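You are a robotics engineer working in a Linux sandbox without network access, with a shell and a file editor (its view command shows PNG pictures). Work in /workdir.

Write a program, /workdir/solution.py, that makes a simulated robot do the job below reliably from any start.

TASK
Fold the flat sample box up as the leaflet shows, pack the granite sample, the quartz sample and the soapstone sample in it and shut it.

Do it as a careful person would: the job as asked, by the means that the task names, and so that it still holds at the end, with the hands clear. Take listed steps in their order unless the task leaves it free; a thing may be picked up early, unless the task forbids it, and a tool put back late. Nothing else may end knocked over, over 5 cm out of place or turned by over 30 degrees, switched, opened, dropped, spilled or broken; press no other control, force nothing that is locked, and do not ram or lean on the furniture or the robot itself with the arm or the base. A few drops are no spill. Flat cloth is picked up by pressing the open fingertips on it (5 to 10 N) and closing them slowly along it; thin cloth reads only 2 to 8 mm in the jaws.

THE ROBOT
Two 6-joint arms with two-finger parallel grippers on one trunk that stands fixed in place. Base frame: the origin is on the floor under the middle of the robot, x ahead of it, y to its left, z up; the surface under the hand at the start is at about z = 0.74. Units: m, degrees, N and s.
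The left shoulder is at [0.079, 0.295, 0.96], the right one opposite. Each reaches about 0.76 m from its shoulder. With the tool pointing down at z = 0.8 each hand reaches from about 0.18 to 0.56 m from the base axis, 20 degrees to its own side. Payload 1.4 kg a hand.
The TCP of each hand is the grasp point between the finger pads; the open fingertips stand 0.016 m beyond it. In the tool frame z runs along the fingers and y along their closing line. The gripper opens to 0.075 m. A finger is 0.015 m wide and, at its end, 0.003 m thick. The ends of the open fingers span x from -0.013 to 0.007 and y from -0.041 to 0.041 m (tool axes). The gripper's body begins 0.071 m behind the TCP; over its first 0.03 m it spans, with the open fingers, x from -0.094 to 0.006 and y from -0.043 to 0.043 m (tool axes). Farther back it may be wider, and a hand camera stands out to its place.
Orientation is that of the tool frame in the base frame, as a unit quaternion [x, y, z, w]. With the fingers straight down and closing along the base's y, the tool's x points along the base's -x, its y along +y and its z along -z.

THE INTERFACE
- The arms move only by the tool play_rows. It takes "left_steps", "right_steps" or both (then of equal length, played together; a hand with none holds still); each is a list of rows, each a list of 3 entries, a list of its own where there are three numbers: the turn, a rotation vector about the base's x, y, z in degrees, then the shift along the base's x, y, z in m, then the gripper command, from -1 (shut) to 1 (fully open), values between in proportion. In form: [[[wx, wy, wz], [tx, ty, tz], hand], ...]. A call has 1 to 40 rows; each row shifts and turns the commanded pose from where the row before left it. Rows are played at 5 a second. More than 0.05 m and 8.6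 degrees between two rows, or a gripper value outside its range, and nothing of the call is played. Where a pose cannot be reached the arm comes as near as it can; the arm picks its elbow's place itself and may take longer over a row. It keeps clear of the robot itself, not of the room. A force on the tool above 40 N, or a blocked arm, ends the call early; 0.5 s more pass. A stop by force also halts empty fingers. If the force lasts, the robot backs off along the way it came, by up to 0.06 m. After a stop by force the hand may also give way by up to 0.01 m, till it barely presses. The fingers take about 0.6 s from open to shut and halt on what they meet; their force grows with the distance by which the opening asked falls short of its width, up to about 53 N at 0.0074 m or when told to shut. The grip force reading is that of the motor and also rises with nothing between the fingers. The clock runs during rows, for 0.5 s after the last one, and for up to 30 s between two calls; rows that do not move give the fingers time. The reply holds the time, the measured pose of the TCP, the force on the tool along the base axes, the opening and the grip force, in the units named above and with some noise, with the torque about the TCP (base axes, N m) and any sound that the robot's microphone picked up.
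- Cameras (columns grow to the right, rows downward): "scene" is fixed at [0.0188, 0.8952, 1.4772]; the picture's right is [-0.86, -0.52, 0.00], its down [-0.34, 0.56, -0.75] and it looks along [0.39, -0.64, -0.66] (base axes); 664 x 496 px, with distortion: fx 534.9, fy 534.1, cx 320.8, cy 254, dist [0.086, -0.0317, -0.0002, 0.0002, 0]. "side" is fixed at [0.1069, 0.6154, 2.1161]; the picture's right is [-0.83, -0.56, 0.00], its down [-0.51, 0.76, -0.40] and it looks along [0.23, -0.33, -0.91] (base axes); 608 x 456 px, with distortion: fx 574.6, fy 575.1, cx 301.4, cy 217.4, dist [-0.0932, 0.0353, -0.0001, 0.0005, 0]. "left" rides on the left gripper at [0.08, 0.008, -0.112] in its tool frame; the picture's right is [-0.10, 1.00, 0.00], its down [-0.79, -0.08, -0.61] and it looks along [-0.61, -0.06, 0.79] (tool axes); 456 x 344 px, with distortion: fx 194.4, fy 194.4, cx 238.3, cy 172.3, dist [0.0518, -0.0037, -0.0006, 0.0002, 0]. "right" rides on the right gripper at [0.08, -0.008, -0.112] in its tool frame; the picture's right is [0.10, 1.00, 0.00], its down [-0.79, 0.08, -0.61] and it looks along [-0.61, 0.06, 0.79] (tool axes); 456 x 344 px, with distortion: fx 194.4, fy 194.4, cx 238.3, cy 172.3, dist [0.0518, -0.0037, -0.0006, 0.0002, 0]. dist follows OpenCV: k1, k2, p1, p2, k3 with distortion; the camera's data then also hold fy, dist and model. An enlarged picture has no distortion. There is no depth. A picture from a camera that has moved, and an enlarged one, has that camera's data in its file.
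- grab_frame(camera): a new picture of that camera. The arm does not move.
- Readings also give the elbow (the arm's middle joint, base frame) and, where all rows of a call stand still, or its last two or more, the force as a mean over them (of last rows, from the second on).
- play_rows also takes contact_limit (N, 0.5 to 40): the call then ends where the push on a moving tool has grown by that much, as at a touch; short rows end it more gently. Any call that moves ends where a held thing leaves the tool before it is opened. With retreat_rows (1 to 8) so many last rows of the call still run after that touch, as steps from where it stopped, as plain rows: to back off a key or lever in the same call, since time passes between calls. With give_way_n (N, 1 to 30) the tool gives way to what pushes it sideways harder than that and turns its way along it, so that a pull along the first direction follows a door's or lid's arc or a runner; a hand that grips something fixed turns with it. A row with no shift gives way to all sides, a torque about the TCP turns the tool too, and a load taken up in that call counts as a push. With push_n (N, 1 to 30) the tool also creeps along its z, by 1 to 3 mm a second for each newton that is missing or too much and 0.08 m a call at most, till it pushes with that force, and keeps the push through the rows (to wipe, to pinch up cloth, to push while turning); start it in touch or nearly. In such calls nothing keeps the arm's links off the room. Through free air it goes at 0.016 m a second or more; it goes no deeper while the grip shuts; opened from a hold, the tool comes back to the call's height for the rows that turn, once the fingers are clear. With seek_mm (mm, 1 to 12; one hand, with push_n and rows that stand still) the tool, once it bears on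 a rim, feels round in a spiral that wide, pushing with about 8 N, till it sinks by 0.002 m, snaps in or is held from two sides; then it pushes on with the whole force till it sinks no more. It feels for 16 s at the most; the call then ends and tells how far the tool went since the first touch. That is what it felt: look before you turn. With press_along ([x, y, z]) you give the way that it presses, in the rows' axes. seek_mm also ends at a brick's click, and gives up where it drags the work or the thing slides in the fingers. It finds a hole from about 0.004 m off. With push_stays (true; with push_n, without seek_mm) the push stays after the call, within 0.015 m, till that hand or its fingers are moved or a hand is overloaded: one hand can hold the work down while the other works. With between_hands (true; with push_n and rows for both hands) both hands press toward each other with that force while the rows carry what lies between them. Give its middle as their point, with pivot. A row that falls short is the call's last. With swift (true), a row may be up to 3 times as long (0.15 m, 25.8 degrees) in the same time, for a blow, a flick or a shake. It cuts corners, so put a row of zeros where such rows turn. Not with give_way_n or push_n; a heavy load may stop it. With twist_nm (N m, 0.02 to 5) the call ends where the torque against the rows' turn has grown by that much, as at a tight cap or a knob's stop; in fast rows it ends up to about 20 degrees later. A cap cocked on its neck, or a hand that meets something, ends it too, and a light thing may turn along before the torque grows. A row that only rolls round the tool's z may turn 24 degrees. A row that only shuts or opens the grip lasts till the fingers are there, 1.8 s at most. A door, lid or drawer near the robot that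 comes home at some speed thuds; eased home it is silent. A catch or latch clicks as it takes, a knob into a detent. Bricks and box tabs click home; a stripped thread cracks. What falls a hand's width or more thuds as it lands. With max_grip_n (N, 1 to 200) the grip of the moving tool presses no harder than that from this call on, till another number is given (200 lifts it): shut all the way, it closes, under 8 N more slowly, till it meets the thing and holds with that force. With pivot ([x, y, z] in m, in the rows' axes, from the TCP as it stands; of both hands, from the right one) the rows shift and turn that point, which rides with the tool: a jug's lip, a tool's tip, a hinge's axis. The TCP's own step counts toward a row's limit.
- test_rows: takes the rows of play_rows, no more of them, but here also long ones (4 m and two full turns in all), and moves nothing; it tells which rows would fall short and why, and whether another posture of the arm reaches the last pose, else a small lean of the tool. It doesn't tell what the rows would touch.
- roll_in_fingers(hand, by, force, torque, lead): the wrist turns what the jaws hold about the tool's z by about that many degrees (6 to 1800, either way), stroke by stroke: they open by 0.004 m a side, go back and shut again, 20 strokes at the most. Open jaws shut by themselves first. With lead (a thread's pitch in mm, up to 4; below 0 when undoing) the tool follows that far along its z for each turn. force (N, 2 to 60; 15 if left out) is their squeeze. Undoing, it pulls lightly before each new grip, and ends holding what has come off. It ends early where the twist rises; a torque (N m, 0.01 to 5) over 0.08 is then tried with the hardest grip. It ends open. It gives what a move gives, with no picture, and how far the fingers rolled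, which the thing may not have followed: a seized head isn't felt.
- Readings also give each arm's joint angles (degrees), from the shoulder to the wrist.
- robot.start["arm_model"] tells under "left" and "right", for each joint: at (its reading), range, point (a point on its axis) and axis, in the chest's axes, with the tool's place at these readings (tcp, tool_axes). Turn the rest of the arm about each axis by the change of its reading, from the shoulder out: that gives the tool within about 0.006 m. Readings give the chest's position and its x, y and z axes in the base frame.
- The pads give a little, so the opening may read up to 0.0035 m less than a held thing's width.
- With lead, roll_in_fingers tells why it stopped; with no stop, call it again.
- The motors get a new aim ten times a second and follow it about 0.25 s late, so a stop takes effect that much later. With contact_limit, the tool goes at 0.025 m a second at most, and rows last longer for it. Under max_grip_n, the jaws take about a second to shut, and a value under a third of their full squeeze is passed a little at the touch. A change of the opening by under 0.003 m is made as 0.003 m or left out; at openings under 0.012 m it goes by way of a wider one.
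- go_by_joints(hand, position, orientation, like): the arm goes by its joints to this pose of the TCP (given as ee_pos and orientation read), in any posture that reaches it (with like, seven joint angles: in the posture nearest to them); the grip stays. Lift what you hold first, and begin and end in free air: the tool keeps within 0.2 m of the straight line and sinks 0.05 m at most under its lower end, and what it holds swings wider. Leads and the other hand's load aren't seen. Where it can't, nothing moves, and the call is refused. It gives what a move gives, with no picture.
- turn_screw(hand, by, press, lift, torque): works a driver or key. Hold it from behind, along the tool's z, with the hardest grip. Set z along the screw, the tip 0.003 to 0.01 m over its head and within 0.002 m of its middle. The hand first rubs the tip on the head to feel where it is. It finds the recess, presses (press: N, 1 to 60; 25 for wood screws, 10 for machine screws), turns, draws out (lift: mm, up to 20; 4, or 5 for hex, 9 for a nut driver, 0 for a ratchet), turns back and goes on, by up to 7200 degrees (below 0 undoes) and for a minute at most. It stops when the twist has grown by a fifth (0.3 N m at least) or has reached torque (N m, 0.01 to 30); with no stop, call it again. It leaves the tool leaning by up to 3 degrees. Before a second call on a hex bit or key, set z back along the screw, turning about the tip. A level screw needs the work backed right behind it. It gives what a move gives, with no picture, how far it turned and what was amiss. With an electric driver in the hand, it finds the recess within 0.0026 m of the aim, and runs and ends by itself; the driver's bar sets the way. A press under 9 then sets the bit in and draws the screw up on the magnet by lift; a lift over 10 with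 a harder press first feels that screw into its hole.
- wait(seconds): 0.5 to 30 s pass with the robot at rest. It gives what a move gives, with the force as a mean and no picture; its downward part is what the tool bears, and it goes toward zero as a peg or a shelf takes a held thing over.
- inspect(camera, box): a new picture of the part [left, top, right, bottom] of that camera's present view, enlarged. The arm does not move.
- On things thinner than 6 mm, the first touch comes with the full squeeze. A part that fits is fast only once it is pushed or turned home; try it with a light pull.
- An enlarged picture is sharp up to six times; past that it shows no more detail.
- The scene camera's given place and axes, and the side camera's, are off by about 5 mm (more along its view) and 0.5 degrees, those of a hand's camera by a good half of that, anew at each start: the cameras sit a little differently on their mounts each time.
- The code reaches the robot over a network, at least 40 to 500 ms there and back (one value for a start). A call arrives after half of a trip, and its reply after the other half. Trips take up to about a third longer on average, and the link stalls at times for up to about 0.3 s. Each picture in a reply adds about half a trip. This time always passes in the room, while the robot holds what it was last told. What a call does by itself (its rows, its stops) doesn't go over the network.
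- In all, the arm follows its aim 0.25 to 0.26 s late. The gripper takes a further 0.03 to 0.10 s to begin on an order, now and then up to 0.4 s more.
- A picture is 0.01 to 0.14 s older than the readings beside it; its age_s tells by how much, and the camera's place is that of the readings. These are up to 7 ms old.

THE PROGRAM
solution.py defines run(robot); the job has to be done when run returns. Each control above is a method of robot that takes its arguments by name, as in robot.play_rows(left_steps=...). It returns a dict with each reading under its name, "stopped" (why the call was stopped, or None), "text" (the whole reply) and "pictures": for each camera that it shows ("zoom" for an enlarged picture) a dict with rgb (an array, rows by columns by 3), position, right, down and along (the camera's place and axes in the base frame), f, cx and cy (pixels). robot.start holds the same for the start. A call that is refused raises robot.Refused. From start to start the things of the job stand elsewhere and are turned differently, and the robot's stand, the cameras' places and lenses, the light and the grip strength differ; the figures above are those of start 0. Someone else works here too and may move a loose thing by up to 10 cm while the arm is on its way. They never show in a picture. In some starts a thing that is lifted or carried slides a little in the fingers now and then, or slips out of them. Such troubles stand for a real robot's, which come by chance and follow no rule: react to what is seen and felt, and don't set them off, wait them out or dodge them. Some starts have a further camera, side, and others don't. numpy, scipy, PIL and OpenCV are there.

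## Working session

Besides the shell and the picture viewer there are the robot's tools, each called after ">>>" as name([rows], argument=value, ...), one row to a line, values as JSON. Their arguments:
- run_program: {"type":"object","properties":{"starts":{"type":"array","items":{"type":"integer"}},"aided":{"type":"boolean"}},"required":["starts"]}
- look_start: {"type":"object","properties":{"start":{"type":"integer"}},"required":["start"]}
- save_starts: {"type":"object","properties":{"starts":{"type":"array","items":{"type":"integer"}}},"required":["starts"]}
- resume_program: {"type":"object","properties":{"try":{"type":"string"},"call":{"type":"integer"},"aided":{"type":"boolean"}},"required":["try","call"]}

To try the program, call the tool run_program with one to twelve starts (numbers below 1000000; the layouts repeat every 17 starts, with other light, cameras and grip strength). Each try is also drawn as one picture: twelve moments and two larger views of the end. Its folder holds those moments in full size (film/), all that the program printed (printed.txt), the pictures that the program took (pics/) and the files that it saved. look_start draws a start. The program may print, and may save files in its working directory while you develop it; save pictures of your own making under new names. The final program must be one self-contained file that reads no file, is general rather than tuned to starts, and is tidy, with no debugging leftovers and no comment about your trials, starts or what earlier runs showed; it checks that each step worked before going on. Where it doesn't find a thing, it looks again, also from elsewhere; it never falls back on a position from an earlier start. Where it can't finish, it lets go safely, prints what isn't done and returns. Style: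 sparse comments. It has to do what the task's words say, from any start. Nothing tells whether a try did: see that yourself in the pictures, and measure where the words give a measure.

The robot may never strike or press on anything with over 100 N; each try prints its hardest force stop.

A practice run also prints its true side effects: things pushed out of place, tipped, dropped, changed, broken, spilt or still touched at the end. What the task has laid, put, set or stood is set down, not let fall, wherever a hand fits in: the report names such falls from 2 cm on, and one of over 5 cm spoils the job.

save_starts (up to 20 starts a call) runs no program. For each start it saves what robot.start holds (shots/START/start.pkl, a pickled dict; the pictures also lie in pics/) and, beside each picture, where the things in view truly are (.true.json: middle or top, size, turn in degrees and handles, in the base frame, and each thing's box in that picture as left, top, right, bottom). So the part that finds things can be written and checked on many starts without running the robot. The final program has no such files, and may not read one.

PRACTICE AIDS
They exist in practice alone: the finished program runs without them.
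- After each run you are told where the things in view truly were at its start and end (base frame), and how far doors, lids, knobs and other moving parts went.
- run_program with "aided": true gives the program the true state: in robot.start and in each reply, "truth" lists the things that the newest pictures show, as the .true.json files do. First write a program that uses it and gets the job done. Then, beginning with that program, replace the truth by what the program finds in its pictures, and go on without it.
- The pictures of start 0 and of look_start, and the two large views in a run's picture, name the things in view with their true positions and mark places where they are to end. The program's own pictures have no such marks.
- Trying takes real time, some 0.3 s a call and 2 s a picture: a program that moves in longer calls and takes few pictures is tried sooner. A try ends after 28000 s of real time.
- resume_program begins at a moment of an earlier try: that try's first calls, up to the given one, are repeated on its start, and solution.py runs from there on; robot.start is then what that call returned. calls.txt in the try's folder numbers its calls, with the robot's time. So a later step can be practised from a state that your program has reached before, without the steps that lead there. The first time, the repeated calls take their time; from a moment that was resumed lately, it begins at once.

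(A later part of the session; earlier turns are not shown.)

```bash
cd /workdir; cat src/j_fold.py
```

```text
# ---------------------------------------------------------------- folding

FRONTS = [{'front': f, 'top': c / 2, 'inner': c / 2} for f in range(0, 91, 10) for c in (0, 15, 40, 65, 90, 115, 145, 180)]
LOCKED = {'front': 90, 'top': 88, 'inner': 92, 'left': 90, 'right': 90, 'left front ear': 90, 'right front ear': 90}
SHUT = {'back': 88, 'lid': 93, 'flap': 85, 'left wing': 90, 'right wing': 90}
AJAR = {'back': 53, 'lid': 48, 'flap': 52}
LIDS = [{'back': back, 'lid': lid} for back in range(48, 89, 10) for lid in range(3, 94, 10)]


def need(worth, what):
    if worth < -.3:
        raise Trouble('there is no room to ' + what)


class Folder(Worker):
    """The single folds. The left hand folds; the right one pins the card and sweeps the lid over."""

    def plan_crease(self, box, name):
        options = []
        for hand, stance in itertools.product(SIDE, itertools.product((0, .025, -.025), (0, 8, -8, 16, -16), (1, -1))):
            ways = [Lever(box, name, stance, rest).bent(angle) for rest, angle in ((0, 0), (14, 72), (60, 160))]
            options.append((abs(stance[0]) * 3 + abs(stance[1]) / 50, hand, ways, stance))
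        return self.choose(options, [box.folded({name: angle}) for angle in (0, 72, 150)])

    def crease(self, name, least, aim):
        """Overbend a panel in stages until it stays at the angle aimed at."""
        if self.box.angle[name] >= least:
            return
        worth, hand, stance, _ = self.plan_crease(self.box, name)
        log('crease', name, hand, stance, '%.2f' % worth)  #dbg
        need(worth, 'fold the ' + name)
        self.park(OTHER[hand])
        self.travel(hand, Lever(self.box, name, stance, 0).way(0, OPEN, up=.07))
        self.look(hand, loose=2)
        self.shapes = bends(name)
        full = np.interp(aim, *SPRING[::-1])
        for _ in range(9):
            rest = max(self.box.angle[name], 0)
            if rest >= least:
                return self.withdraw(hand)
            goal = 36 if rest < 9 else min(full, Lever(self.box, name, stance, rest).reach())
            reached = self.bend(hand, name, stance, rest, goal)
            for ear in EARS:
                if ear.startswith(name) and reached > 135:
                    self.world.expect(ear, min(self.box.angle[ear], (138 - reached) * .9), 6)
            self.check((hand, 'scene'), {name: max(rest, np.interp(reached, *SPRING))}, 3 if reached > 110 else 5)
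            lack = aim - self.box.angle[name]
            if goal >= full and reached > full - 10 and lack < 25:
                least -= 2 * (full >= 170 and rest > 75)
                full = min(full + lack, 170)
        raise Trouble('the %s does not stay folded' % name)

    def bend(self, name, panel, stance, rest, goal):
        hand, lever = self.hands[name], Lever(self.box, panel, stance, rest)
        self.glide(name, lever.way(lever.tilt, OPEN, up=.015))
        self.look(name)
        lever = Lever(self.box, panel, stance, rest)
        seat = 7 * (rest < 9)
        self.settle(name, lever.way(lever.tilt, OPEN, up=.004), .0015)
        self.press(name, [lever.way(lever.tilt, OPEN, press=3, seat=.4 * seat), lever.way(lever.tilt, OPEN, press=20, seat=seat)],
                   pace=.01)
        angle = rest
        if rest < 9:
            pry_log(self, name, panel, lever, angle)  #dbg
            # A flat panel is lifted by its edge, through the friction of a light squeeze.
            self.jaws(name, 0, max_grip_n=14)
            slack = max(hand.gap - lever.shape(rest)[1], -.005)
            pry_log(self, name, panel, lever, angle)  #dbg
            while angle < goal - 4 and hand.gap > lever.shape(angle)[1] + slack - .007:
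                if not self.follow({name: [lever.bent(a, True) for a in angle + np.arange(1.5, 10, 1.5)]}, pace=.01):
                    break
                angle += 9
                pry_log(self, name, panel, lever, angle)  #dbg
        else:
            angles = np.linspace(rest, goal, int((goal - rest) / 3) + 2)
            for part in [angles] if goal < 110 else [angles[:-7], angles[-7:], [goal] * 8]:
                if not self.follow({name: [lever.bent(a) for a in part]}, pace=.01, max_grip_n=14):
                    break
                angle = part[-1] if goal < 110 else lever.reached(self.here(name), hand.gap)
        state(self, name, '  bend %s %.0f->%.0f' % (panel, rest, angle), panel)  #dbg
        tilt = lever.shape(angle)[0]
        gaps = np.linspace(hand.gap, OPEN, int((OPEN - hand.gap) / .012) + 2)[1:]
        self.work(name, [lever.way(tilt, gap, press=14) for gap in gaps]
                  + [lever.way(tilt, OPEN, press=3), lever.way(tilt, OPEN, up=.015)], max_grip_n=200)
        hand.trim *= 0
        return angle

    def plan_ears(self, box, names):
        """Worth, the lean for each ear, and the right hand's pose on the lid."""
        best = -9, None, None
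        for away in (0, 12, 24):
            worth, leans, ways = 1 - away / 100, {}, []
            for name in names:
                angles = min(box.angle[name], 0) - 27, 8, 50, 105, 155
                choices = (away,) if 'back' in name else (0, 12, -12, -24)
                options = [(abs(lean) / 150, 'left', ear_ways(box, name, lean, angles), lean) for lean in choices]
                value, _, leans[name], path = self.choose(options, [box.folded({name: a}) for a in angles])
                worth, ways = min(worth, value), ways + path
            if worth > best[0]:
                value, hold = self.plan_hold('right', box, grid((-.04, 0, .04), (.22, .245, .27)), (0, 12, 24, 36), .07, 20,
                                             self.swept('left', ways))
                best = max(best, (min(worth, value), leans, hold), key=lambda plan: plan[0])
        return best

    def loose_ears(self):
        return [name for name in EARS if self.box.angle[name] < 78]

    def fold_ears(self):
        names = self.loose_ears()
        if not names:
            return
        worth, leans, hold = self.plan_ears(self.box, names)
        log('ears', leans, '%.2f' % worth)  #dbg
        need(worth, 'fold the ears')
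        self.park('left')
        self.pin('right', hold)
        for name in names:
            self.fold_ear(name, leans[name])
        self.travel('left', self.lookout('left', -12))
        views = [self.picture('left')]
        self.park('left')
        self.unpin()
        self.world.disturb()
        self.review(views + self.pictures(self.fixed, self.box.folded(dict.fromkeys(EARS, 0)).rim()), [*SIDE, *EARS])
        if self.loose_ears():
            raise Trouble('an ear does not stay folded')

    def fold_ear(self, name, lean):
        self.travel('left', ear_ways(self.box, name, lean, [self.box.angle[name] - 27])[0].moved(Z * .055))
        self.shapes = bends(name)
        self.look('left', shapes=self.shapes)
        for goal, tilt in ((154, 8), (162, 12), (168, 12)):
            box = self.box
            first = box.angle[name] - 27
            self.glide('left', ear_ways(box, name, lean, [first])[0].moved(Z * .055))
            self.settle('left', ear_ways(box, name, lean, [first])[0], .002)
            self.stroke('left', ear_ways(box, name, lean, np.linspace(first + 10, goal, 18), tilt), 6, most=6, gain=.6, pace=.012)
            state(self, 'left', '  ear %s' % goal, name, 'left', 'right')  #dbg
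            self.call('wait', seconds=2)
            self.work('left', ear_ways(box, name, lean, np.linspace(145, 60, 7), 0))
            state(self, 'left', '  released', name, 'left', 'right')  #dbg
            self.withdraw('left', Z * .055)
            self.check(('left', 'scene'), {name: 86})
            if self.box.angle[name] >= 78:
                return
        raise Trouble('the %s does not stay folded' % name)

    def plan_front(self, box):
        """Worth, the left hand's stance, and the right hand's pose on the floor."""
        keys, options = ROLL[[0, 4, 7, 11]], []
        boxes = [box.folded(dict(zip(('front', 'top', 'inner'), angles))) for angles in [(0, 0, 0), *keys[:, :3]]]
        for stance in itertools.product((0, 10, -10, 15), (1, -1)):
            ways = [front_way(box, stance, *LIFT[0])] + [roll_way(box, stance, *key) for key in keys]
            ways[1] = ways[1].moved(Z * .025 - box.v * .015)
            options.append((abs(stance[0]) / 100, 'left', ways, stance))
        worth, _, stance, ways = self.choose(options, boxes)
        options = [(abs(prop[2] - 38) / 150 + (prop[1] - .025) * 7, 'right', [prop_way(box, prop)], prop)
                   for prop in itertools.product(SIDE, (.025, .035, .045, .055), (32, 38, 44, 50), (1,))]
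        value, _, prop, _ = self.choose(options, [box], self.swept('left', ways))
        return min(worth, value), stance, prop

    def front_shape(self):
        angle = self.box.angle
        return angle['front'], angle['top'] + angle['inner']

    def front_locked(self):
        front, curl = self.front_shape()
        return front > 83 and curl > 168

    def fold_front(self):
        """Raise the front wall, roll the inner wall over the ears and press its tabs into the slots."""
        if not self.front_locked():
            worth, stance, prop = self.plan_front(self.box)
            log('front', stance, prop, '%.2f' % worth)  #dbg
            need(worth, 'fold the front wall')
            self.park('left')
            self.prop_wall(prop)
            self.travel('left', front_way(self.box, stance, -190, 60, 12, 55))
            self.look('left')
            self.shapes = FRONTS
            for _ in range(3):
                if self.front_shape()[0] < 15:
                    self.lift_front(stance)
            if self.front_shape()[0] < 15:
                raise Trouble('the front wall does not come up')
            self.roll_front(stance)
            self.expect(LOCKED, 5)
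            self.lock_front(stance)
            self.hold = 'right', prop_way(self.box, prop, PROP + OPEN, 4)
            self.follow({'right': [prop_way(self.box, prop, PROPPED, 8), self.hold[1]]})
            self.unpin()
        self.seat_front()

    def prop_wall(self, stance):
        """Pin the floor and hold a side wall upright, as a stop for the front wall."""
        wide = PROP + OPEN
        self.travel('right', prop_way(self.box, stance, wide).moved(Z * .055))
        self.look('right')
        box = self.box
        way = prop_way(box, stance, wide)
        self.settle('right', way.moved(Z * .008), .0015)
        self.follow({'right': [way.moved(0 * Z), way, way]}, pace=.01)
        self.follow({'right': [prop_way(box, stance, u) for u in (.108, .102, .098, PROPPED, PROPPED)]}, pace=.01)
        self.hold = 'right', prop_way(box, stance)
        self.world.expect(stance[0], 91, 2)
        state(self, 'right', '  propped', 'left', 'right')  #dbg

    def lift_front(self, stance):
        for keys in PRY, LIFT:
            tilt = keys[0][2]
            self.glide('left', front_way(self.box, stance, -188, 25, tilt, 55))
            self.look('left')
            box = self.box
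            self.settle('left', front_way(box, stance, -181, 4, tilt, 55), .001)
            self.stroke('left', [front_way(box, stance, *key) for key in keys[:1] * 3 + keyed(keys, (3, 3, 2, 2, 2, 3, 3))],
                        every=3, gain=0, pace=.008)
            state(self, 'left', '  lifted', 'front', 'top', 'inner')  #dbg
            v, z, tilt = keys[-1][:3]
            self.work('left', [front_way(box, stance, *key, tilt, 55) for key in ((v - 19, z - 4), (v - 34, z + 4), (-200, z + 9))])
            self.hands['left'].trim *= 0
            self.expect({'front': 4, 'top': 0, 'inner': 0}, 3)
        self.check(('left', 'scene'), {'front': 27, 'top': 1, 'inner': 1})

    def roll_front(self, stance):
        box, (front, curl) = self.box, self.front_shape()
        if curl > 65:
            angles = np.linspace(front, 85, 8)
            self.glide('left', shove_way(box, stance, front - 20, OPEN, 0).moved(Z * .05))
            self.settle('left', shove_way(box, stance, front - 12, OPEN, 0), .0015)
            self.stroke('left', [shove_way(box, stance, a, OPEN, (a - front) / 8) for a in angles]
                        + [shove_way(box, stance, 85, gap, 4.5) for gap in (.06, .045)], pace=.008)
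            ways, rising = [roll_way(box, stance, *key) for key in roll_keys(85, max(curl, 95))], 0
        else:
            keys = roll_keys(front, max(curl, 2))
            ways, rising = [roll_way(box, stance, *key) for key in keys], sum(key[:3].sum() < 100 for key in keys)
            toward = rot(-box.u, max(front + curl, 90)) @ Z
            self.glide('left', ways[0].moved(-toward * .018 + Z * .025))
            self.settle('left', ways[0].moved(-toward * .012), .001)
            self.settle('left', ways[0].moved(-toward * .003), .001)
            self.stroke('left', ways[1:rising], pace=.008)
        self.stroke('left', ways[rising:], most=5, gain=.6, pace=.008, lag=.0065)

    def lock_front(self, stance):
        """Squeeze the double wall shut by small strokes, then draw the inner wall down with the pads."""
        box, hand, clicks = self.box, self.hands['left'], self.clicks

        def way(tilt, z, gap, ask=0., press=0.):
            return front_way(box, stance, -83.5, z, tilt, gap * 1000, up=-press, ask=ask * 1000)

        self.jaws('left', 0)
        for _ in range(6):
            state(self, 'left', '  squeezed', 'front', 'top', 'inner')  #dbg
            if not .0096 < hand.gap < .022:
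                break
            self.work('left', [way(8, 15, hand.gap, press=4)] * 2)
            self.work('left', [way(5, 15, hand.gap + .003, hand.gap + .005)] * 2)
            self.settle('left', way(1, 8, hand.gap - .003, hand.asked), .001)
            self.work('left', [way(1, 8, .011)] * 2)
            self.jaws('left', 0, rows=5)
        if not .007 < hand.gap < .0105:
            raise Trouble('the inner wall does not come down')
        for again in range(4):
            if again:
                self.work('left', [way(0, 8, .009)] * 2)
                self.jaws('left', .014, rows=4)
                self.settle('left', way(0, 17, .012, .014), .0015)
            self.jaws('left', 0, rows=10, max_grip_n=12)
            self.press('left', [way(0, 8, .009, press=press) for press in (10, 15, 20, 24, 28, 28, 28)])
            state(self, 'left', '  drawn', 'front', 'top', 'inner')  #dbg
            if self.clicks >= clicks + 2:
                break
        self.work('left', [way(0, 8, .009)] * 2)
        self.jaws('left', .022, rows=4, max_grip_n=200)
        self.withdraw('left', Z * .075)
        self.check(('left', 'scene'), LOCKED, 3)

    def seat_front(self):
        self.travel('left', horn_way(self.box, -5, up=.03))
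        self.look('left')
        if self.front_locked():
            self.land('left', lambda box: horn_way(box, -5, 12))
            box = self.box
            self.follow({'left': [horn_way(box, -5, press) for press in (20, 27, 33, 33, 33, 33)]}, pace=.01)
            state(self, 'left', '  seated', 'front', 'top', 'inner')  #dbg
            self.follow({'left': [horn_way(box, -5, 10), horn_way(box, -5)]})
            self.withdraw('left')
            self.check(('left', 'scene'), LOCKED, 3)
        if not self.front_locked():
            raise Trouble('the front wall does not stay locked')

    def plan_swing(self, box):
        angles = 0, 50, 98
        options = [(abs(stance[0]) * 3 + abs(stance[1]) / 100, 'left', [swing_way(box, stance, a, .003) for a in angles], stance)
                   for stance in itertools.product((0, .03, -.03), (0, 15, -15, 30, -30), (1, -1))]
        return self.choose(options, [box.folded({'back': a}) for a in angles])

    def raise_lid(self):
        """Take the lid by its flap and bend the back wall up, so that the lid stays raised."""
        if self.box.angle['back'] > 35:
            return
        worth, _, stance, _ = self.plan_swing(self.box)
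        log('swing', stance, '%.2f' % worth)  #dbg
        need(worth, 'raise the lid')
        self.park('right')
        way = swing_way(self.box, stance, self.box.angle['back'], .035)
        self.travel('left', way.moved(-way.R[:, 2] * .045))
        self.look('left')
        box, first = self.box, max(self.box.angle['back'], 0)
        self.shapes = bends('back')
        self.settle('left', swing_way(box, stance, first, .035), .002)
        self.jaws('left', 0, max_grip_n=30)
        if self.hands['left'].gap < .001:
            raise Trouble('the flap is not in the fingers')
        self.stroke('left', [swing_way(box, stance, a, 0, 1) for a in np.linspace(first + 4, 100, 25)],
                    every=5, most=1.5, gain=.3, pace=.015)
        state(self, 'left', '  swung', 'back', 'lid', 'flap')  #dbg
        self.call('wait', seconds=2)
        self.work('left', [swing_way(box, stance, a, 0, .3) for a in np.linspace(95, 52, 10)])
        self.jaws('left', .04, max_grip_n=200)
        self.withdraw('left', -self.here('left').R[:, 2] * .045)
        self.world.expect('back', 48, 5)
        self.travel('left', horn_way(box, 42, up=.04))
        self.check(('left', 'scene', 'side'), {'back': 48, 'lid': 3, 'flap': box.angle['flap']})
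        if self.box.angle['back'] <= 35:
            raise Trouble('the lid does not stay raised')

    def plan_sweep(self, box):
        options = [(abs(stance[0] - .02) * 3 + abs(stance[1]) / 100, 'right', [sweep_way(box, stance, *key) for key in SWEEP[::3]], stance)
                   for stance in itertools.product((0, .02, .04), (0, -15, -25), (1, -1))]
        return self.choose(options, [box.folded({'back': back, 'lid': lid}) for back, lid in ((48, 0), (90, 0), (90, 70))])

    def shut_lid(self):
        """The right hand sweeps the lid over; the flap slides down the left hand's fingers into the box."""
        worth, _, stance, _ = self.plan_sweep(self.box)
        log('sweep', stance, '%.2f' % worth)  #dbg
        need(worth, 'shut the lid')
        self.travel('left', horn_way(self.box, 42, up=.025))
        self.look('left', loose=2)
        self.land('left', lambda box: horn_way(box, 42, 18))
        self.hold = 'left', horn_way(self.box, 42, 18)
        state(self, 'left', '  horn set')  #dbg
        first = sweep_way(self.box, stance, *SWEEP[0])
        self.travel('right', first.moved(self.box.v * .07))
        self.glide('right', first)
        self.look('right', loose=.3)
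        self.shapes = LIDS
        self.stroke('right', [sweep_way(self.box, stance, *key) for key in keyed(SWEEP, [3])], gain=.4, pace=.012)
        state(self, 'right', '  over', 'back', 'lid', 'flap', 'left wing', 'right wing')  #dbg
        self.hold = None
        self.expect(AJAR, 6)
        self.tuck(stance)
        self.park('right')
        self.withdraw('left')
        self.inspect_lid()

    def tuck(self, stance):
        box = self.box

        def both(lean, inward, z, press):
            self.follow({'left': [horn_way(box, lean, 24, inward)] * 2, 'right': [sweep_way(box, stance, -15, z, -2, -press)] * 2},
                        pace=.01, turn=4)
            state(self, 'left', '  horn %d' % lean, 'back', 'lid', 'flap')  #dbg
            state(self, 'right', '       ')  #dbg
            return self.here('right').tip[2] - TABLE

        def lid(z, press):
            self.follow({'right': [sweep_way(box, stance, -15, z, -2, -press, 58)] * 2}, pace=.01)

        for key in ((32, 2, 78, 3), (22, 3.5, 76, 4), (12, 4.5, 74, 5), (4, 4.5, 72, 6)):
            high = both(*key)
        for press in (8, 10, 12, 14, 16):
            if both(4, 4.5, 64, press) < high - .012:
                break
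        for key in ((12, 3, 60, 11), (22, 2, 58, 11), (28, 1, 56, 5)):
            low = both(*key)
        if low > .066:
            lid(75, 0)
            self.withdraw('right', Z * .05 + box.v * .1)
            raise Trouble('the flap does not go in')
        self.follow({'left': [horn_way(box, *key) for key in ((30, 12), (33, 5), (35, 0))]})
        self.withdraw('left', Z * .02 - box.v * .04)
        state(self, 'right', '  horn off', 'back', 'lid', 'flap')  #dbg
        for z, press in ((50, 6), (46.5, 10), (46.5, 15)):
            lid(z, press)
        self.call('wait', seconds=2)
        lid(46.5, 0)
        self.withdraw('right')

    def inspect_lid(self):
        """The lid is shut if card covers the whole top and lies level."""
        self.expect(SHUT, 3)
        self.shapes = ()
        self.travel('left', self.lookout('left', -8))
        views = self.look('left', 'scene', 'side', loose=2)
        P = np.array([self.box.at(u, v, .047) for u, v in grid(np.linspace(-.075, .075, 12), np.linspace(-.055, .06, 8))])
        covers = [(view.read(view.cardness(), P) > 0).sum() / view.sees(P).sum() for view in views if view.sees(P).mean() > .5]
        log('  covers', fmt(covers, 2), '%.0f %.0f' % (self.box.angle['back'], self.box.angle['lid']))  #dbg
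        self.park('left')
        if max(covers, default=0) < .8 or self.box.angle['back'] + self.box.angle['lid'] < 174:
            self.expect(AJAR, 6)
            self.shapes = LIDS
            raise Trouble('the lid does not stay shut')
```

```bash
cd /workdir; cat src/k_job.py
```

```text
# ---------------------------------------------------------------- the job

LOOKOUTS = (('right', 5, NEAR), ('left', 30, NEAR), ('left', 25, FAR), ('left', -5, FAR), ('left', -30, FAR),
            ('left', -25, NEAR), ('left', -60, NEAR), ('right', 25, FAR), ('right', 50, NEAR))
LID_FOLDS = {'left wing': (86, 95), 'right wing': (86, 95), 'flap': (46, 55)}     # least angle, angle aimed at
ANYWHERE = grid(np.arange(.2, .65, .025), np.arange(-.15, .5, .025), [TABLE]), np.arange(-180, 180, 8)
BENCH = .383, .318, -178
BERTHS = .055, -.055, 0
CARRY = TABLE + .043


class Job(Folder):

    def __init__(self, robot):
        super().__init__(robot)
        for name in SIDE:
            self.world.fit_mount(self.view(name, robot.start['pictures'][name]), self.hands[name].gap)
        self.room, self.stones, self.tours = None, {}, 0

    def tour(self):
        """Pictures of the whole table from both hands and the fixed cameras, a little differently each time."""
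        views, offset = [], (0, 9, -9)[self.tours % 3]
        self.tours += 1
        for name, turn, pitch in (*LOOKOUTS, ('right', PARKING['right'] - offset, NEAR)):
            hand, start = self.hands[name], self.hands[name].posture
            way = np.radians([turn + offset, *pitch, 90, 0]) - start
            steps = [*np.linspace(0, 1, int(abs(way).max() / .08) + 2)[1:], 1, 1, 1, 1]
            if not self.play({name: [(hand.command(start + way * t), OPEN) for t in steps]}, pace=.045, turn=8):
                raise Trouble('the %s hand was stopped on its way' % name)
            if len(views) < len(LOOKOUTS):
                views.append(self.picture(name))
        return views + self.pictures(self.fixed, grid((.2, .8), (-.4, .7), [TABLE]))

    def locate(self, views, *searches):
        """Find the box anew, where it was or else among the places and turns of each search in turn."""
        best = self.world.trial(views, self.shapes) if self.room else (0,)
        for centres, yaws in searches:
            if best[0] < .5:
                p, yaw = find_card(views, self.box, centres, yaws)
                poses = [(p, yaw)] + [(p + .135 * rot(Z, yaw) @ Y, yaw + 180)] * (len(yaws) > 30)
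                trials = [self.world.trial(views, self.shapes, self.world.near(views, *pose)) for pose in poses]
                log('locate', '%.2f' % best[0], ['%.2f' % t[0] for t in trials])  #dbg
                best = max([best, *trials], key=lambda trial: trial[0])
        if not (self.world.accept(views, best, .42) and self.world.update(views)):
            raise Trouble('the box is not to be found')

    def survey(self):
        first = [] if self.tours else [self.view(name, picture) for name, picture in self.robot.start['pictures'].items()]
        views = first + self.tour()
        for name in {view.name for view in views}:
            own = [view for view in views if view.name == name]
            colour = table_colour(own)
            if colour is None:
                views = [view for view in views if view.name != name]
            else:
                self.tables[name] = colour
                for view in own:
                    view.table = colour
        self.locate(views, ANYWHERE)
        self.room = Room(views, self.box)
        self.find_samples(views)

    def find_samples(self, views):
        places = grid(np.arange(.2, .72, .006), np.arange(-.42, .56, .006), [TABLE + .008])
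        found = [s for s in find_stones(views, places[self.room.distance(places, True) > .01], range(0, 180, 10)) if s.score > .47]
        found = [refine_stone(views, stone, .008) or stone for stone in found[:4]]
        unlike = {(name, stone): stone.unlike(name, views) for name in TINTS for stone in found}
        picks = itertools.permutations(found + [None] * (len(TINTS) - len(found)), len(TINTS))
        best = min(picks, key=lambda pick: sum(unlike.get(pair, 0) for pair in zip(TINTS, pick)))
        self.stones = {name: stone for name, stone in zip(TINTS, best) if stone}
        log_stones(self, found)  #dbg

    def recover(self):
        """After a setback: find the box again, and what now stands around it."""
        if self.room is None:
            return
        box, steps = self.box, np.arange(-.13, .131, .02)
        for name in NAMES[1:]:
            self.world.loosen(5 + PANEL[name], np.radians(3))
        for name in SIDE:
            self.park(name)
        views = self.tour()
        self.world.disturb()
        self.locate(views, (box.p + grid(steps, steps, [0]), box.yaw + np.arange(-48, 49, 8)), ANYWHERE)
        if self.front_shape()[0] < 45:
            self.review(views, [*SIDE, *EARS])
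        self.room = Room(views, self.box)
        self.find_samples(views)

    # ------------------------------------------------------------ bringing the blank to where both hands can work

    def crowding(self, box, poses, margin=.03):
        """How closely things, or the table's near edge, press on the card at each pose (x, y, yaw)."""
        Q = (box.rim()[RIM_HINGE == 0][::2] - box.p) @ box.R
        c, s = cos(poses[:, 2:]), sin(poses[:, 2:])
        P = np.stack([poses[:, :1] + c * Q[:, 0] - s * Q[:, 1], poses[:, 1:2] + s * Q[:, 0] + c * Q[:, 1],
                      TABLE + Q[:, 2] + 0 * c], -1)
        return (np.maximum(1 - self.room.distance(P) / margin, 0) ** 3 + np.clip(.15 - P[..., 0], 0, .05)).sum(1)

    def choose_bench(self, room_for, slack, elsewhere):
        """A pose with the lid toward the right hand that gives room for a fold; None if the present one will do."""
        box = self.box
        poses = np.vstack([np.r_[box.p[:2], box.yaw % 360 - 360],
                           grid(np.arange(.335, .42, .012), np.arange(.27, .39, .012), np.arange(-188, -166, 4))])
        costs = self.crowding(box, poses, .02) / 3 + (((poses - BENCH) / (.08, .1, 30)) ** 2).sum(1)
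        costs += 2 * elsewhere * (abs(poses - poses[0]) < (.015, .025, 6)).all(1)
        if costs[0] < .6 and room_for(box) > .5:
            return None
        costs[0] -= slack
        best = -9, 0
        for i in np.argsort(costs)[:90]:
            if .65 - costs[i] > best[0]:
                best = max(best, (min(room_for(box.placed(poses[i], poses[i, 2])), .65) - costs[i], i))
        log('bench', fmt(poses[best[1]], 3), '%.2f cost %.2f' % (best[0] + costs[best[1]], costs[best[1]]), 'stay' * (not best[1]))  #dbg
        return poses[best[1]] if (abs(poses[best[1]] - poses[0]) > (.007, .007, 2.5)).any() else None

    def route(self, box, goal):
        """Poses that slide the box to the goal, keeping it off the other things."""
        step = np.array([.02, .02, 5])
        low = np.array([-5, -20, -36])
        shape = np.array([16, 26, 72])
        cells = grid(*[range(n) for n in shape]).astype(int)
        poses = goal + (cells + low) * step
        toll = 1 + 3 * self.crowding(box, poses) + 300 * np.maximum(.31 - poses[:, 0], 0)
        links = []
        for move in grid(*[(-1, 0, 1)] * 3).astype(int)[14:]:
            ends = (cells + move) % (99, 99, shape[2])
            a = np.flatnonzero((ends < shape).all(1))
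            b = np.ravel_multi_index(ends[a].T, shape)
            links.append((norm(move * (1, 1, .8)) * (toll[a] + toll[b]), a, b))
        cost, a, b = (np.concatenate(column) for column in zip(*links))
        before = csgraph.dijkstra(csr_matrix((cost, (a, b)), shape=(len(cells),) * 2), False,
                                  np.ravel_multi_index(-low, shape), True)[1]
        here = np.r_[box.p[:2], box.yaw]
        path, i = [here], norm(wrap(poses - here) / step).argmin()
        while before[i] >= 0:
            i = before[i]
            path.append(path[-1] + wrap(poses[i] - path[-1]))
        path = np.array(path + [path[-1] + wrap(goal - path[-1])] * (len(path) == 1))
        path[1:-1] = (path[:-2] + path[1:-1] + path[2:]) / 3
        return path

    def plan_drag(self, boxes):
        """The grip on a standing side wall that takes the box farthest along its route."""
        best = 0, None, None, 0
        walls = [wall for wall in SIDE if boxes[0].angle[wall] > 65]
        for name, stance in itertools.product(SIDE, itertools.product(walls, (0, .035, -.035), (0, 18, -18), (1, -1))):
            other, count, least = self.parked(OTHER[name]), 0, 1
            for box in boxes:
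                worth = self.rate(name, [wall_way(box, stance, .02)], [box], other, .25)
                if worth <= .25:
                    break
                count, least = count + 1, min(least, worth)
            value = count + 2 * least - abs(stance[1]) * 30 - abs(stance[2]) / 15 + 3 * (count == len(boxes))
            if count > 1 and value > best[0]:
                best = value, name, stance, count
        return best[1:]

    def place_box(self, room_for, elsewhere=False):
        for leg in range(10):
            box, bench = self.box, self.choose_bench(room_for, .15 + .1 * leg, elsewhere and not leg)
            if bench is None:
                return
            boxes = [box.placed(pose, pose[2]) for pose in self.route(box, bench)]
            name, stance, count = self.plan_drag(boxes)
            log('drag', name, stance, count, len(boxes), fmt(wrap(np.r_[box.p[:2], box.yaw] - bench), 3))  #dbg
            if name is None:
                return
            self.drag(name, stance, boxes[:count])

    def drag(self, name, stance, boxes):
        self.park(OTHER[name])
        self.travel(name, wall_way(self.box, stance, .035).moved(Z * .05))
        self.look(name, loose=2)
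        self.glide(name, wall_way(self.box, stance, .035))
        self.jaws(name, 0, max_grip_n=35)
        if not .0005 < self.hands[name].gap < .006:
            raise Trouble('the wall is not in the fingers')
        self.follow({name: [wall_way(box, stance, 0) for box in boxes[1:] + boxes[-1:]]}, pace=.015, turn=4)
        self.jaws(name, .035, max_grip_n=200)
        asked, here = wall_way(boxes[-1], stance, 0), self.here(name)
        turn = np.degrees(rlog(here.R @ asked.R.T)[2])
        self.world.put(here.p + rot(Z, turn) @ (boxes[-1].p - asked.p), boxes[-1].yaw + turn, .012, 5)
        self.withdraw(name)
        self.look(name, 'scene', 'side')

    def raise_sides(self):
        for name in sorted(SIDE, key=lambda name: -self.plan_crease(self.box, name)[0]):
            if max(self.box.angle[wall] for wall in SIDE) > 65 and self.plan_crease(self.box, name)[0] < .7:
                self.place_box(lambda box: self.plan_crease(box, name)[0])
            self.crease(name, 76, 85)

    # ------------------------------------------------------------ the samples

    def berth_of(self, stone):
        """The berth in the box that a stone lies in, if any."""
        u, v, _ = (stone.p - self.box.p) @ self.box.R
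        straight = abs(wrap(stone.yaw - self.box.yaw, 180)) < 12
        return next((berth for berth in BERTHS if straight and abs(u - berth) < .013 and abs(v) < .03), None)

    def plan_carry(self, name, stone, goals):
        """The best grip and path from a stone to one of the goals, each a list of places to pass."""
        box, options = self.box, []
        for stops in goals:
            places = [np.r_[s.p[:2], s.yaw] for s in [stone, *stops]]
            path = []
            for a, b in zip(places, places[1:]):
                path += list(np.linspace(a, b, int(max(norm(b[:2] - a[:2]) / .02, abs(b[2] - a[2]) / 7)) + 2)[1:])
            path = [Stone(np.r_[x, y, CARRY], yaw) for x, y, yaw in path]
            for stance in itertools.product((1, -1), (0, 10, -10, 20, -20, 28, -28)):
                ways = [stone_way(stone, stance, .064, up) for up in (0, .06)]
                ways += [stone_way(s, stance, .045) for s in path[3::4] + stops[-1:]]
                options.append((abs(stance[1]) / 70 + len(path) / 200, name, ways, (stance, stops[-1], path)))
        return self.choose(options, [box])

    def plan_berthing(self, stone, berth):
        box, goals = self.box, []
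        u, v, _ = (stone.p - box.p) @ box.R
        gates = [(0, .008)] if abs(u) < .1 and abs(v) < .08 else [(0, .17), (0, .008)]
        turn = wrap(box.yaw - stone.yaw, 180)
        for yaw in stone.yaw + turn + np.array([0, -180 * np.sign(turn)]):
            goals.append([Stone(box.at(*gate, THICK), yaw) for gate in gates + [(berth, .008)]])
        return self.plan_carry('left', stone, goals)

    def plan_relay(self, stone, berth):
        """A carry by the right hand on to the flat lid, where the left hand can take the stone."""
        box = self.box
        turns = wrap(box.yaw - stone.yaw + np.array([0, 30, -30, 60, -60]), 180)
        spots = [Stone(box.at(0, v, THICK), stone.yaw + turn) for v in (.21, .24) for turn in turns]
        goals = [[spot] for spot in spots if self.plan_berthing(spot, berth)[0] > .3]
        return self.plan_carry('right', stone, goals)

    def sight_stone(self, name, sample, reach=.016):
        """Correct a sample's place by the hand's own camera."""
        stone = refine_stone([self.picture(name)], self.stones[sample], reach, 15)
        log_stone(self, sample, stone)  #dbg
        if stone is None or stone.score < .35:
            raise Trouble('the %s sample is not where it was' % sample)
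        self.stones[sample] = stone
        return stone

    def carry(self, sample, name, stance, goal, path):
        hand = self.hands[name]

        def keep(ways, **options):
            self.work(name, ways, **options)
            if not .035 < hand.gap < .048:
                raise Trouble('the %s sample is not in the fingers' % sample)

        self.park(OTHER[name])
        self.travel(name, stone_way(self.stones[sample], stance, .066, .065))
        stone = self.sight_stone(name, sample)
        self.settle(name, stone_way(stone, stance, .066, .035), .0015)
        stone.p[2] = TABLE
        self.glide(name, stone_way(stone, stance, .066), pace=.01)
        stone.p[2] += np.clip((self.here(name).p - stone_way(stone, stance, 0).p)[2] - .003, 0, 1)
        state(self, name, '  support %.1f' % ((stone.p[2] - TABLE) * 1000))  #dbg
        if stone.p[2] > TABLE + .02:
            raise Trouble('the fingers do not get down beside the %s sample' % sample)
        self.follow({name: [stone_way(stone, stance, .066)] * 2})
        self.jaws(name, 0)
        keep([stone_way(stone, stance, 0, up, -2.3 * min(1, up / .01)) for up in np.linspace(0, CARRY - stone.p[2], 5)[1:]])
        keep([stone_way(s, stance, 0, 0, -2.3) for s in path])
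        keep([stone_way(goal, stance, 0, up, -2.3) for up in (.03, .022, .014, .008, .004, 0)], pace=.008)
        keep([stone_way(goal, stance, 0, 0, 4)] * 2)
        state(self, name, '  down')  #dbg
        self.jaws(name, .05, rows=2)
        self.follow({name: [stone_way(goal, stance, .05)]})
        self.withdraw(name, Z * .07)
        self.stones[sample] = goal
        self.sight_stone(name, sample)

    def in_reach(self, stone, least=.3):
        return any(self.plan_carry(name, stone, [[Stone(stone.p + Z * .03, stone.yaw)]])[0] > least for name in SIDE)

    def plan_draw(self, stone):
        options = []
        for heading in stone.yaw + np.array([0, 180]):
            goals = (Stone(stone.p + rot(Z, heading) @ X * far, stone.yaw) for far in np.arange(.05, .15, .015))
            goal = next((goal for goal in goals if self.in_reach(goal, .65)), None)
            if goal and all(norm(other.p - goal.p) > .06 for other in self.stones.values() if other is not stone):
                for name, lean in itertools.product(SIDE, (20, 26, 32, 38, 44)):
                    ways = [draw_way(s, (heading, lean), .03, up) for s in (stone, goal) for up in (0, .03)]
                    options.append((lean / 150, name, ways, ((heading, lean), goal.p - stone.p)))
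        return self.choose(options, [self.box])

    def draw_near(self, sample):
        """Hook the fingers behind a stone that no hand can grip, and slide it toward the robot."""
        worth, name, plan, _ = self.plan_draw(self.stones[sample])
        log('draw', sample, name, plan, '%.2f' % worth)  #dbg
        need(worth, 'reach the %s sample' % sample)
        stance, shift = plan
        self.park(OTHER[name])
        self.travel(name, draw_way(self.stones[sample], stance, 0, .06))
        stone = self.sight_stone(name, sample)
        self.settle(name, draw_way(stone, stance, 0, .018), .002)
        self.work(name, [draw_way(stone, stance, 0, up) for up in (.01, .004, -.002)] + [draw_way(stone, stance, 0, -.006, 2)] * 2,
                  pace=.006)
        stone.p[2] += (self.here(name).p - draw_way(stone, stance, 0, 0).p)[2]
        state(self, name, '  on it %.1f' % ((stone.p[2] - TABLE) * 1000))  #dbg
        self.glide(name, draw_way(stone, stance, 0, .045))
        stone = self.sight_stone(name, sample)
        self.settle(name, draw_way(stone, stance, .03, .012), .002)
        self.work(name, [draw_way(stone, stance, .03, up, press) for up, press in ((0, 0), (-.012, 0), (-.012, 3))], pace=.006)
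        state(self, name, '  hooked')  #dbg
        path = [Stone(stone.p + shift * t, stone.yaw) for t in np.linspace(0, 1, 16)]
        self.work(name, [draw_way(s, stance, .03, -.012, 3, 4) for s in path] + [draw_way(path[-1], stance, .033, -.012)], pace=.008)
        state(self, name, '  drawn')  #dbg
        self.glide(name, draw_way(path[-1], stance, .033, .03))
        self.glide(name, draw_way(path[-1], stance, 0, .06))
        self.stones[sample] = path[-1]
        self.sight_stone(name, sample, .03)

    def pack(self):
        for sample in TINTS:
            if sample not in self.stones:
                raise Trouble('the %s sample is not to be found' % sample)
        loose = [sample for sample in TINTS if self.berth_of(self.stones[sample]) is None]
        for sample in sorted(loose, key=lambda sample: not self.in_reach(self.stones[sample])):
            if not self.in_reach(self.stones[sample]):
                self.draw_near(sample)
            taken = [self.berth_of(stone) for stone in self.stones.values()]
            berth = next(berth for berth in BERTHS if berth not in taken)
            worth, name, plan, _ = self.plan_berthing(self.stones[sample], berth)
            if worth < .3:
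                value, name, relay, _ = self.plan_relay(self.stones[sample], berth)
                log('relay', sample, '%.2f %.2f' % (worth, value), relay and relay[0])  #dbg
                if value > worth:
                    need(value, 'take the %s sample' % sample)
                    self.carry(sample, 'right', *relay)
                    worth, name, plan, _ = self.plan_berthing(self.stones[sample], berth)
            log('berth', sample, '%.2f' % worth, plan and plan[0])  #dbg
            need(worth, 'pack the %s sample' % sample)
            self.carry(sample, 'left', *plan)
            self.look('left', 'scene')
        if any(self.berth_of(stone) is None for stone in self.stones.values()):
            raise Trouble('a sample lies askew in the box')

    def crease_lid(self):
        for name, angles in LID_FOLDS.items():
            self.crease(name, *angles)

    def steps(self):
        """What is to be done, how, and how much room a pose of the box gives for it."""
        def shutting(box):
            horn = self.rate('left', [horn_way(box, 42, 18), horn_way(box, 4, 18)], [box.folded({'back': 48, 'lid': 0})])
            return min(self.plan_sweep(box)[0], horn)

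        return [('find the blank', self.survey, None),
                ('raise the side walls', self.raise_sides, None),
                ('fold the ears in', self.fold_ears, lambda box: self.plan_ears(box, EARS)[0]),
                ('fold the front wall', self.fold_front, lambda box: self.plan_front(box)[0]),
                ('pack the samples', self.pack, lambda box: 1),
                ("fold the lid's wings and flap", self.crease_lid,
                 lambda box: min(self.plan_crease(box, name)[0] for name in LID_FOLDS)),
                ('raise the lid', self.raise_lid, lambda box: min(self.plan_swing(box)[0], shutting(box))),
                ('shut the lid', self.shut_lid, lambda box: min(shutting(box) * 3, 1))]

    def undone(self, step):
        """Whether a setback has undone an earlier step that can still be done again."""
        if self.front_shape()[0] >= 45:
            return False
        if step == self.raise_sides:
            return min(self.box.angle[wall] for wall in SIDE) < 60
        return step == self.fold_ears and bool(self.loose_ears())

    def attempt(self, steps):
        """Do the last of these steps."""
        for again in range(6):
            try:
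                if again:
                    self.recover()
                for _, step, room_for in steps:
                    if step == steps[-1][1] or self.undone(step):
                        if room_for:
                            self.place_box(room_for, again == 3)
                        step()
                return
            except (Trouble, self.robot.Refused) as trouble:
                log('TROUBLE', trouble)  #dbg
                on_trouble(self, trouble)  #dbg
                self.let_go()
                reason = trouble
        raise Trouble(reason)


def run(robot):
    job = Job(robot)
    steps = job.steps()
    for i in range(len(steps)):
        try:
            job.attempt(steps[:i + 1])
        except Trouble as trouble:
            print('Not done: %s (%s).' % (', '.join(what for what, *_ in steps[i:]), trouble))
            return
    print('The samples are packed and the box is shut.')
```

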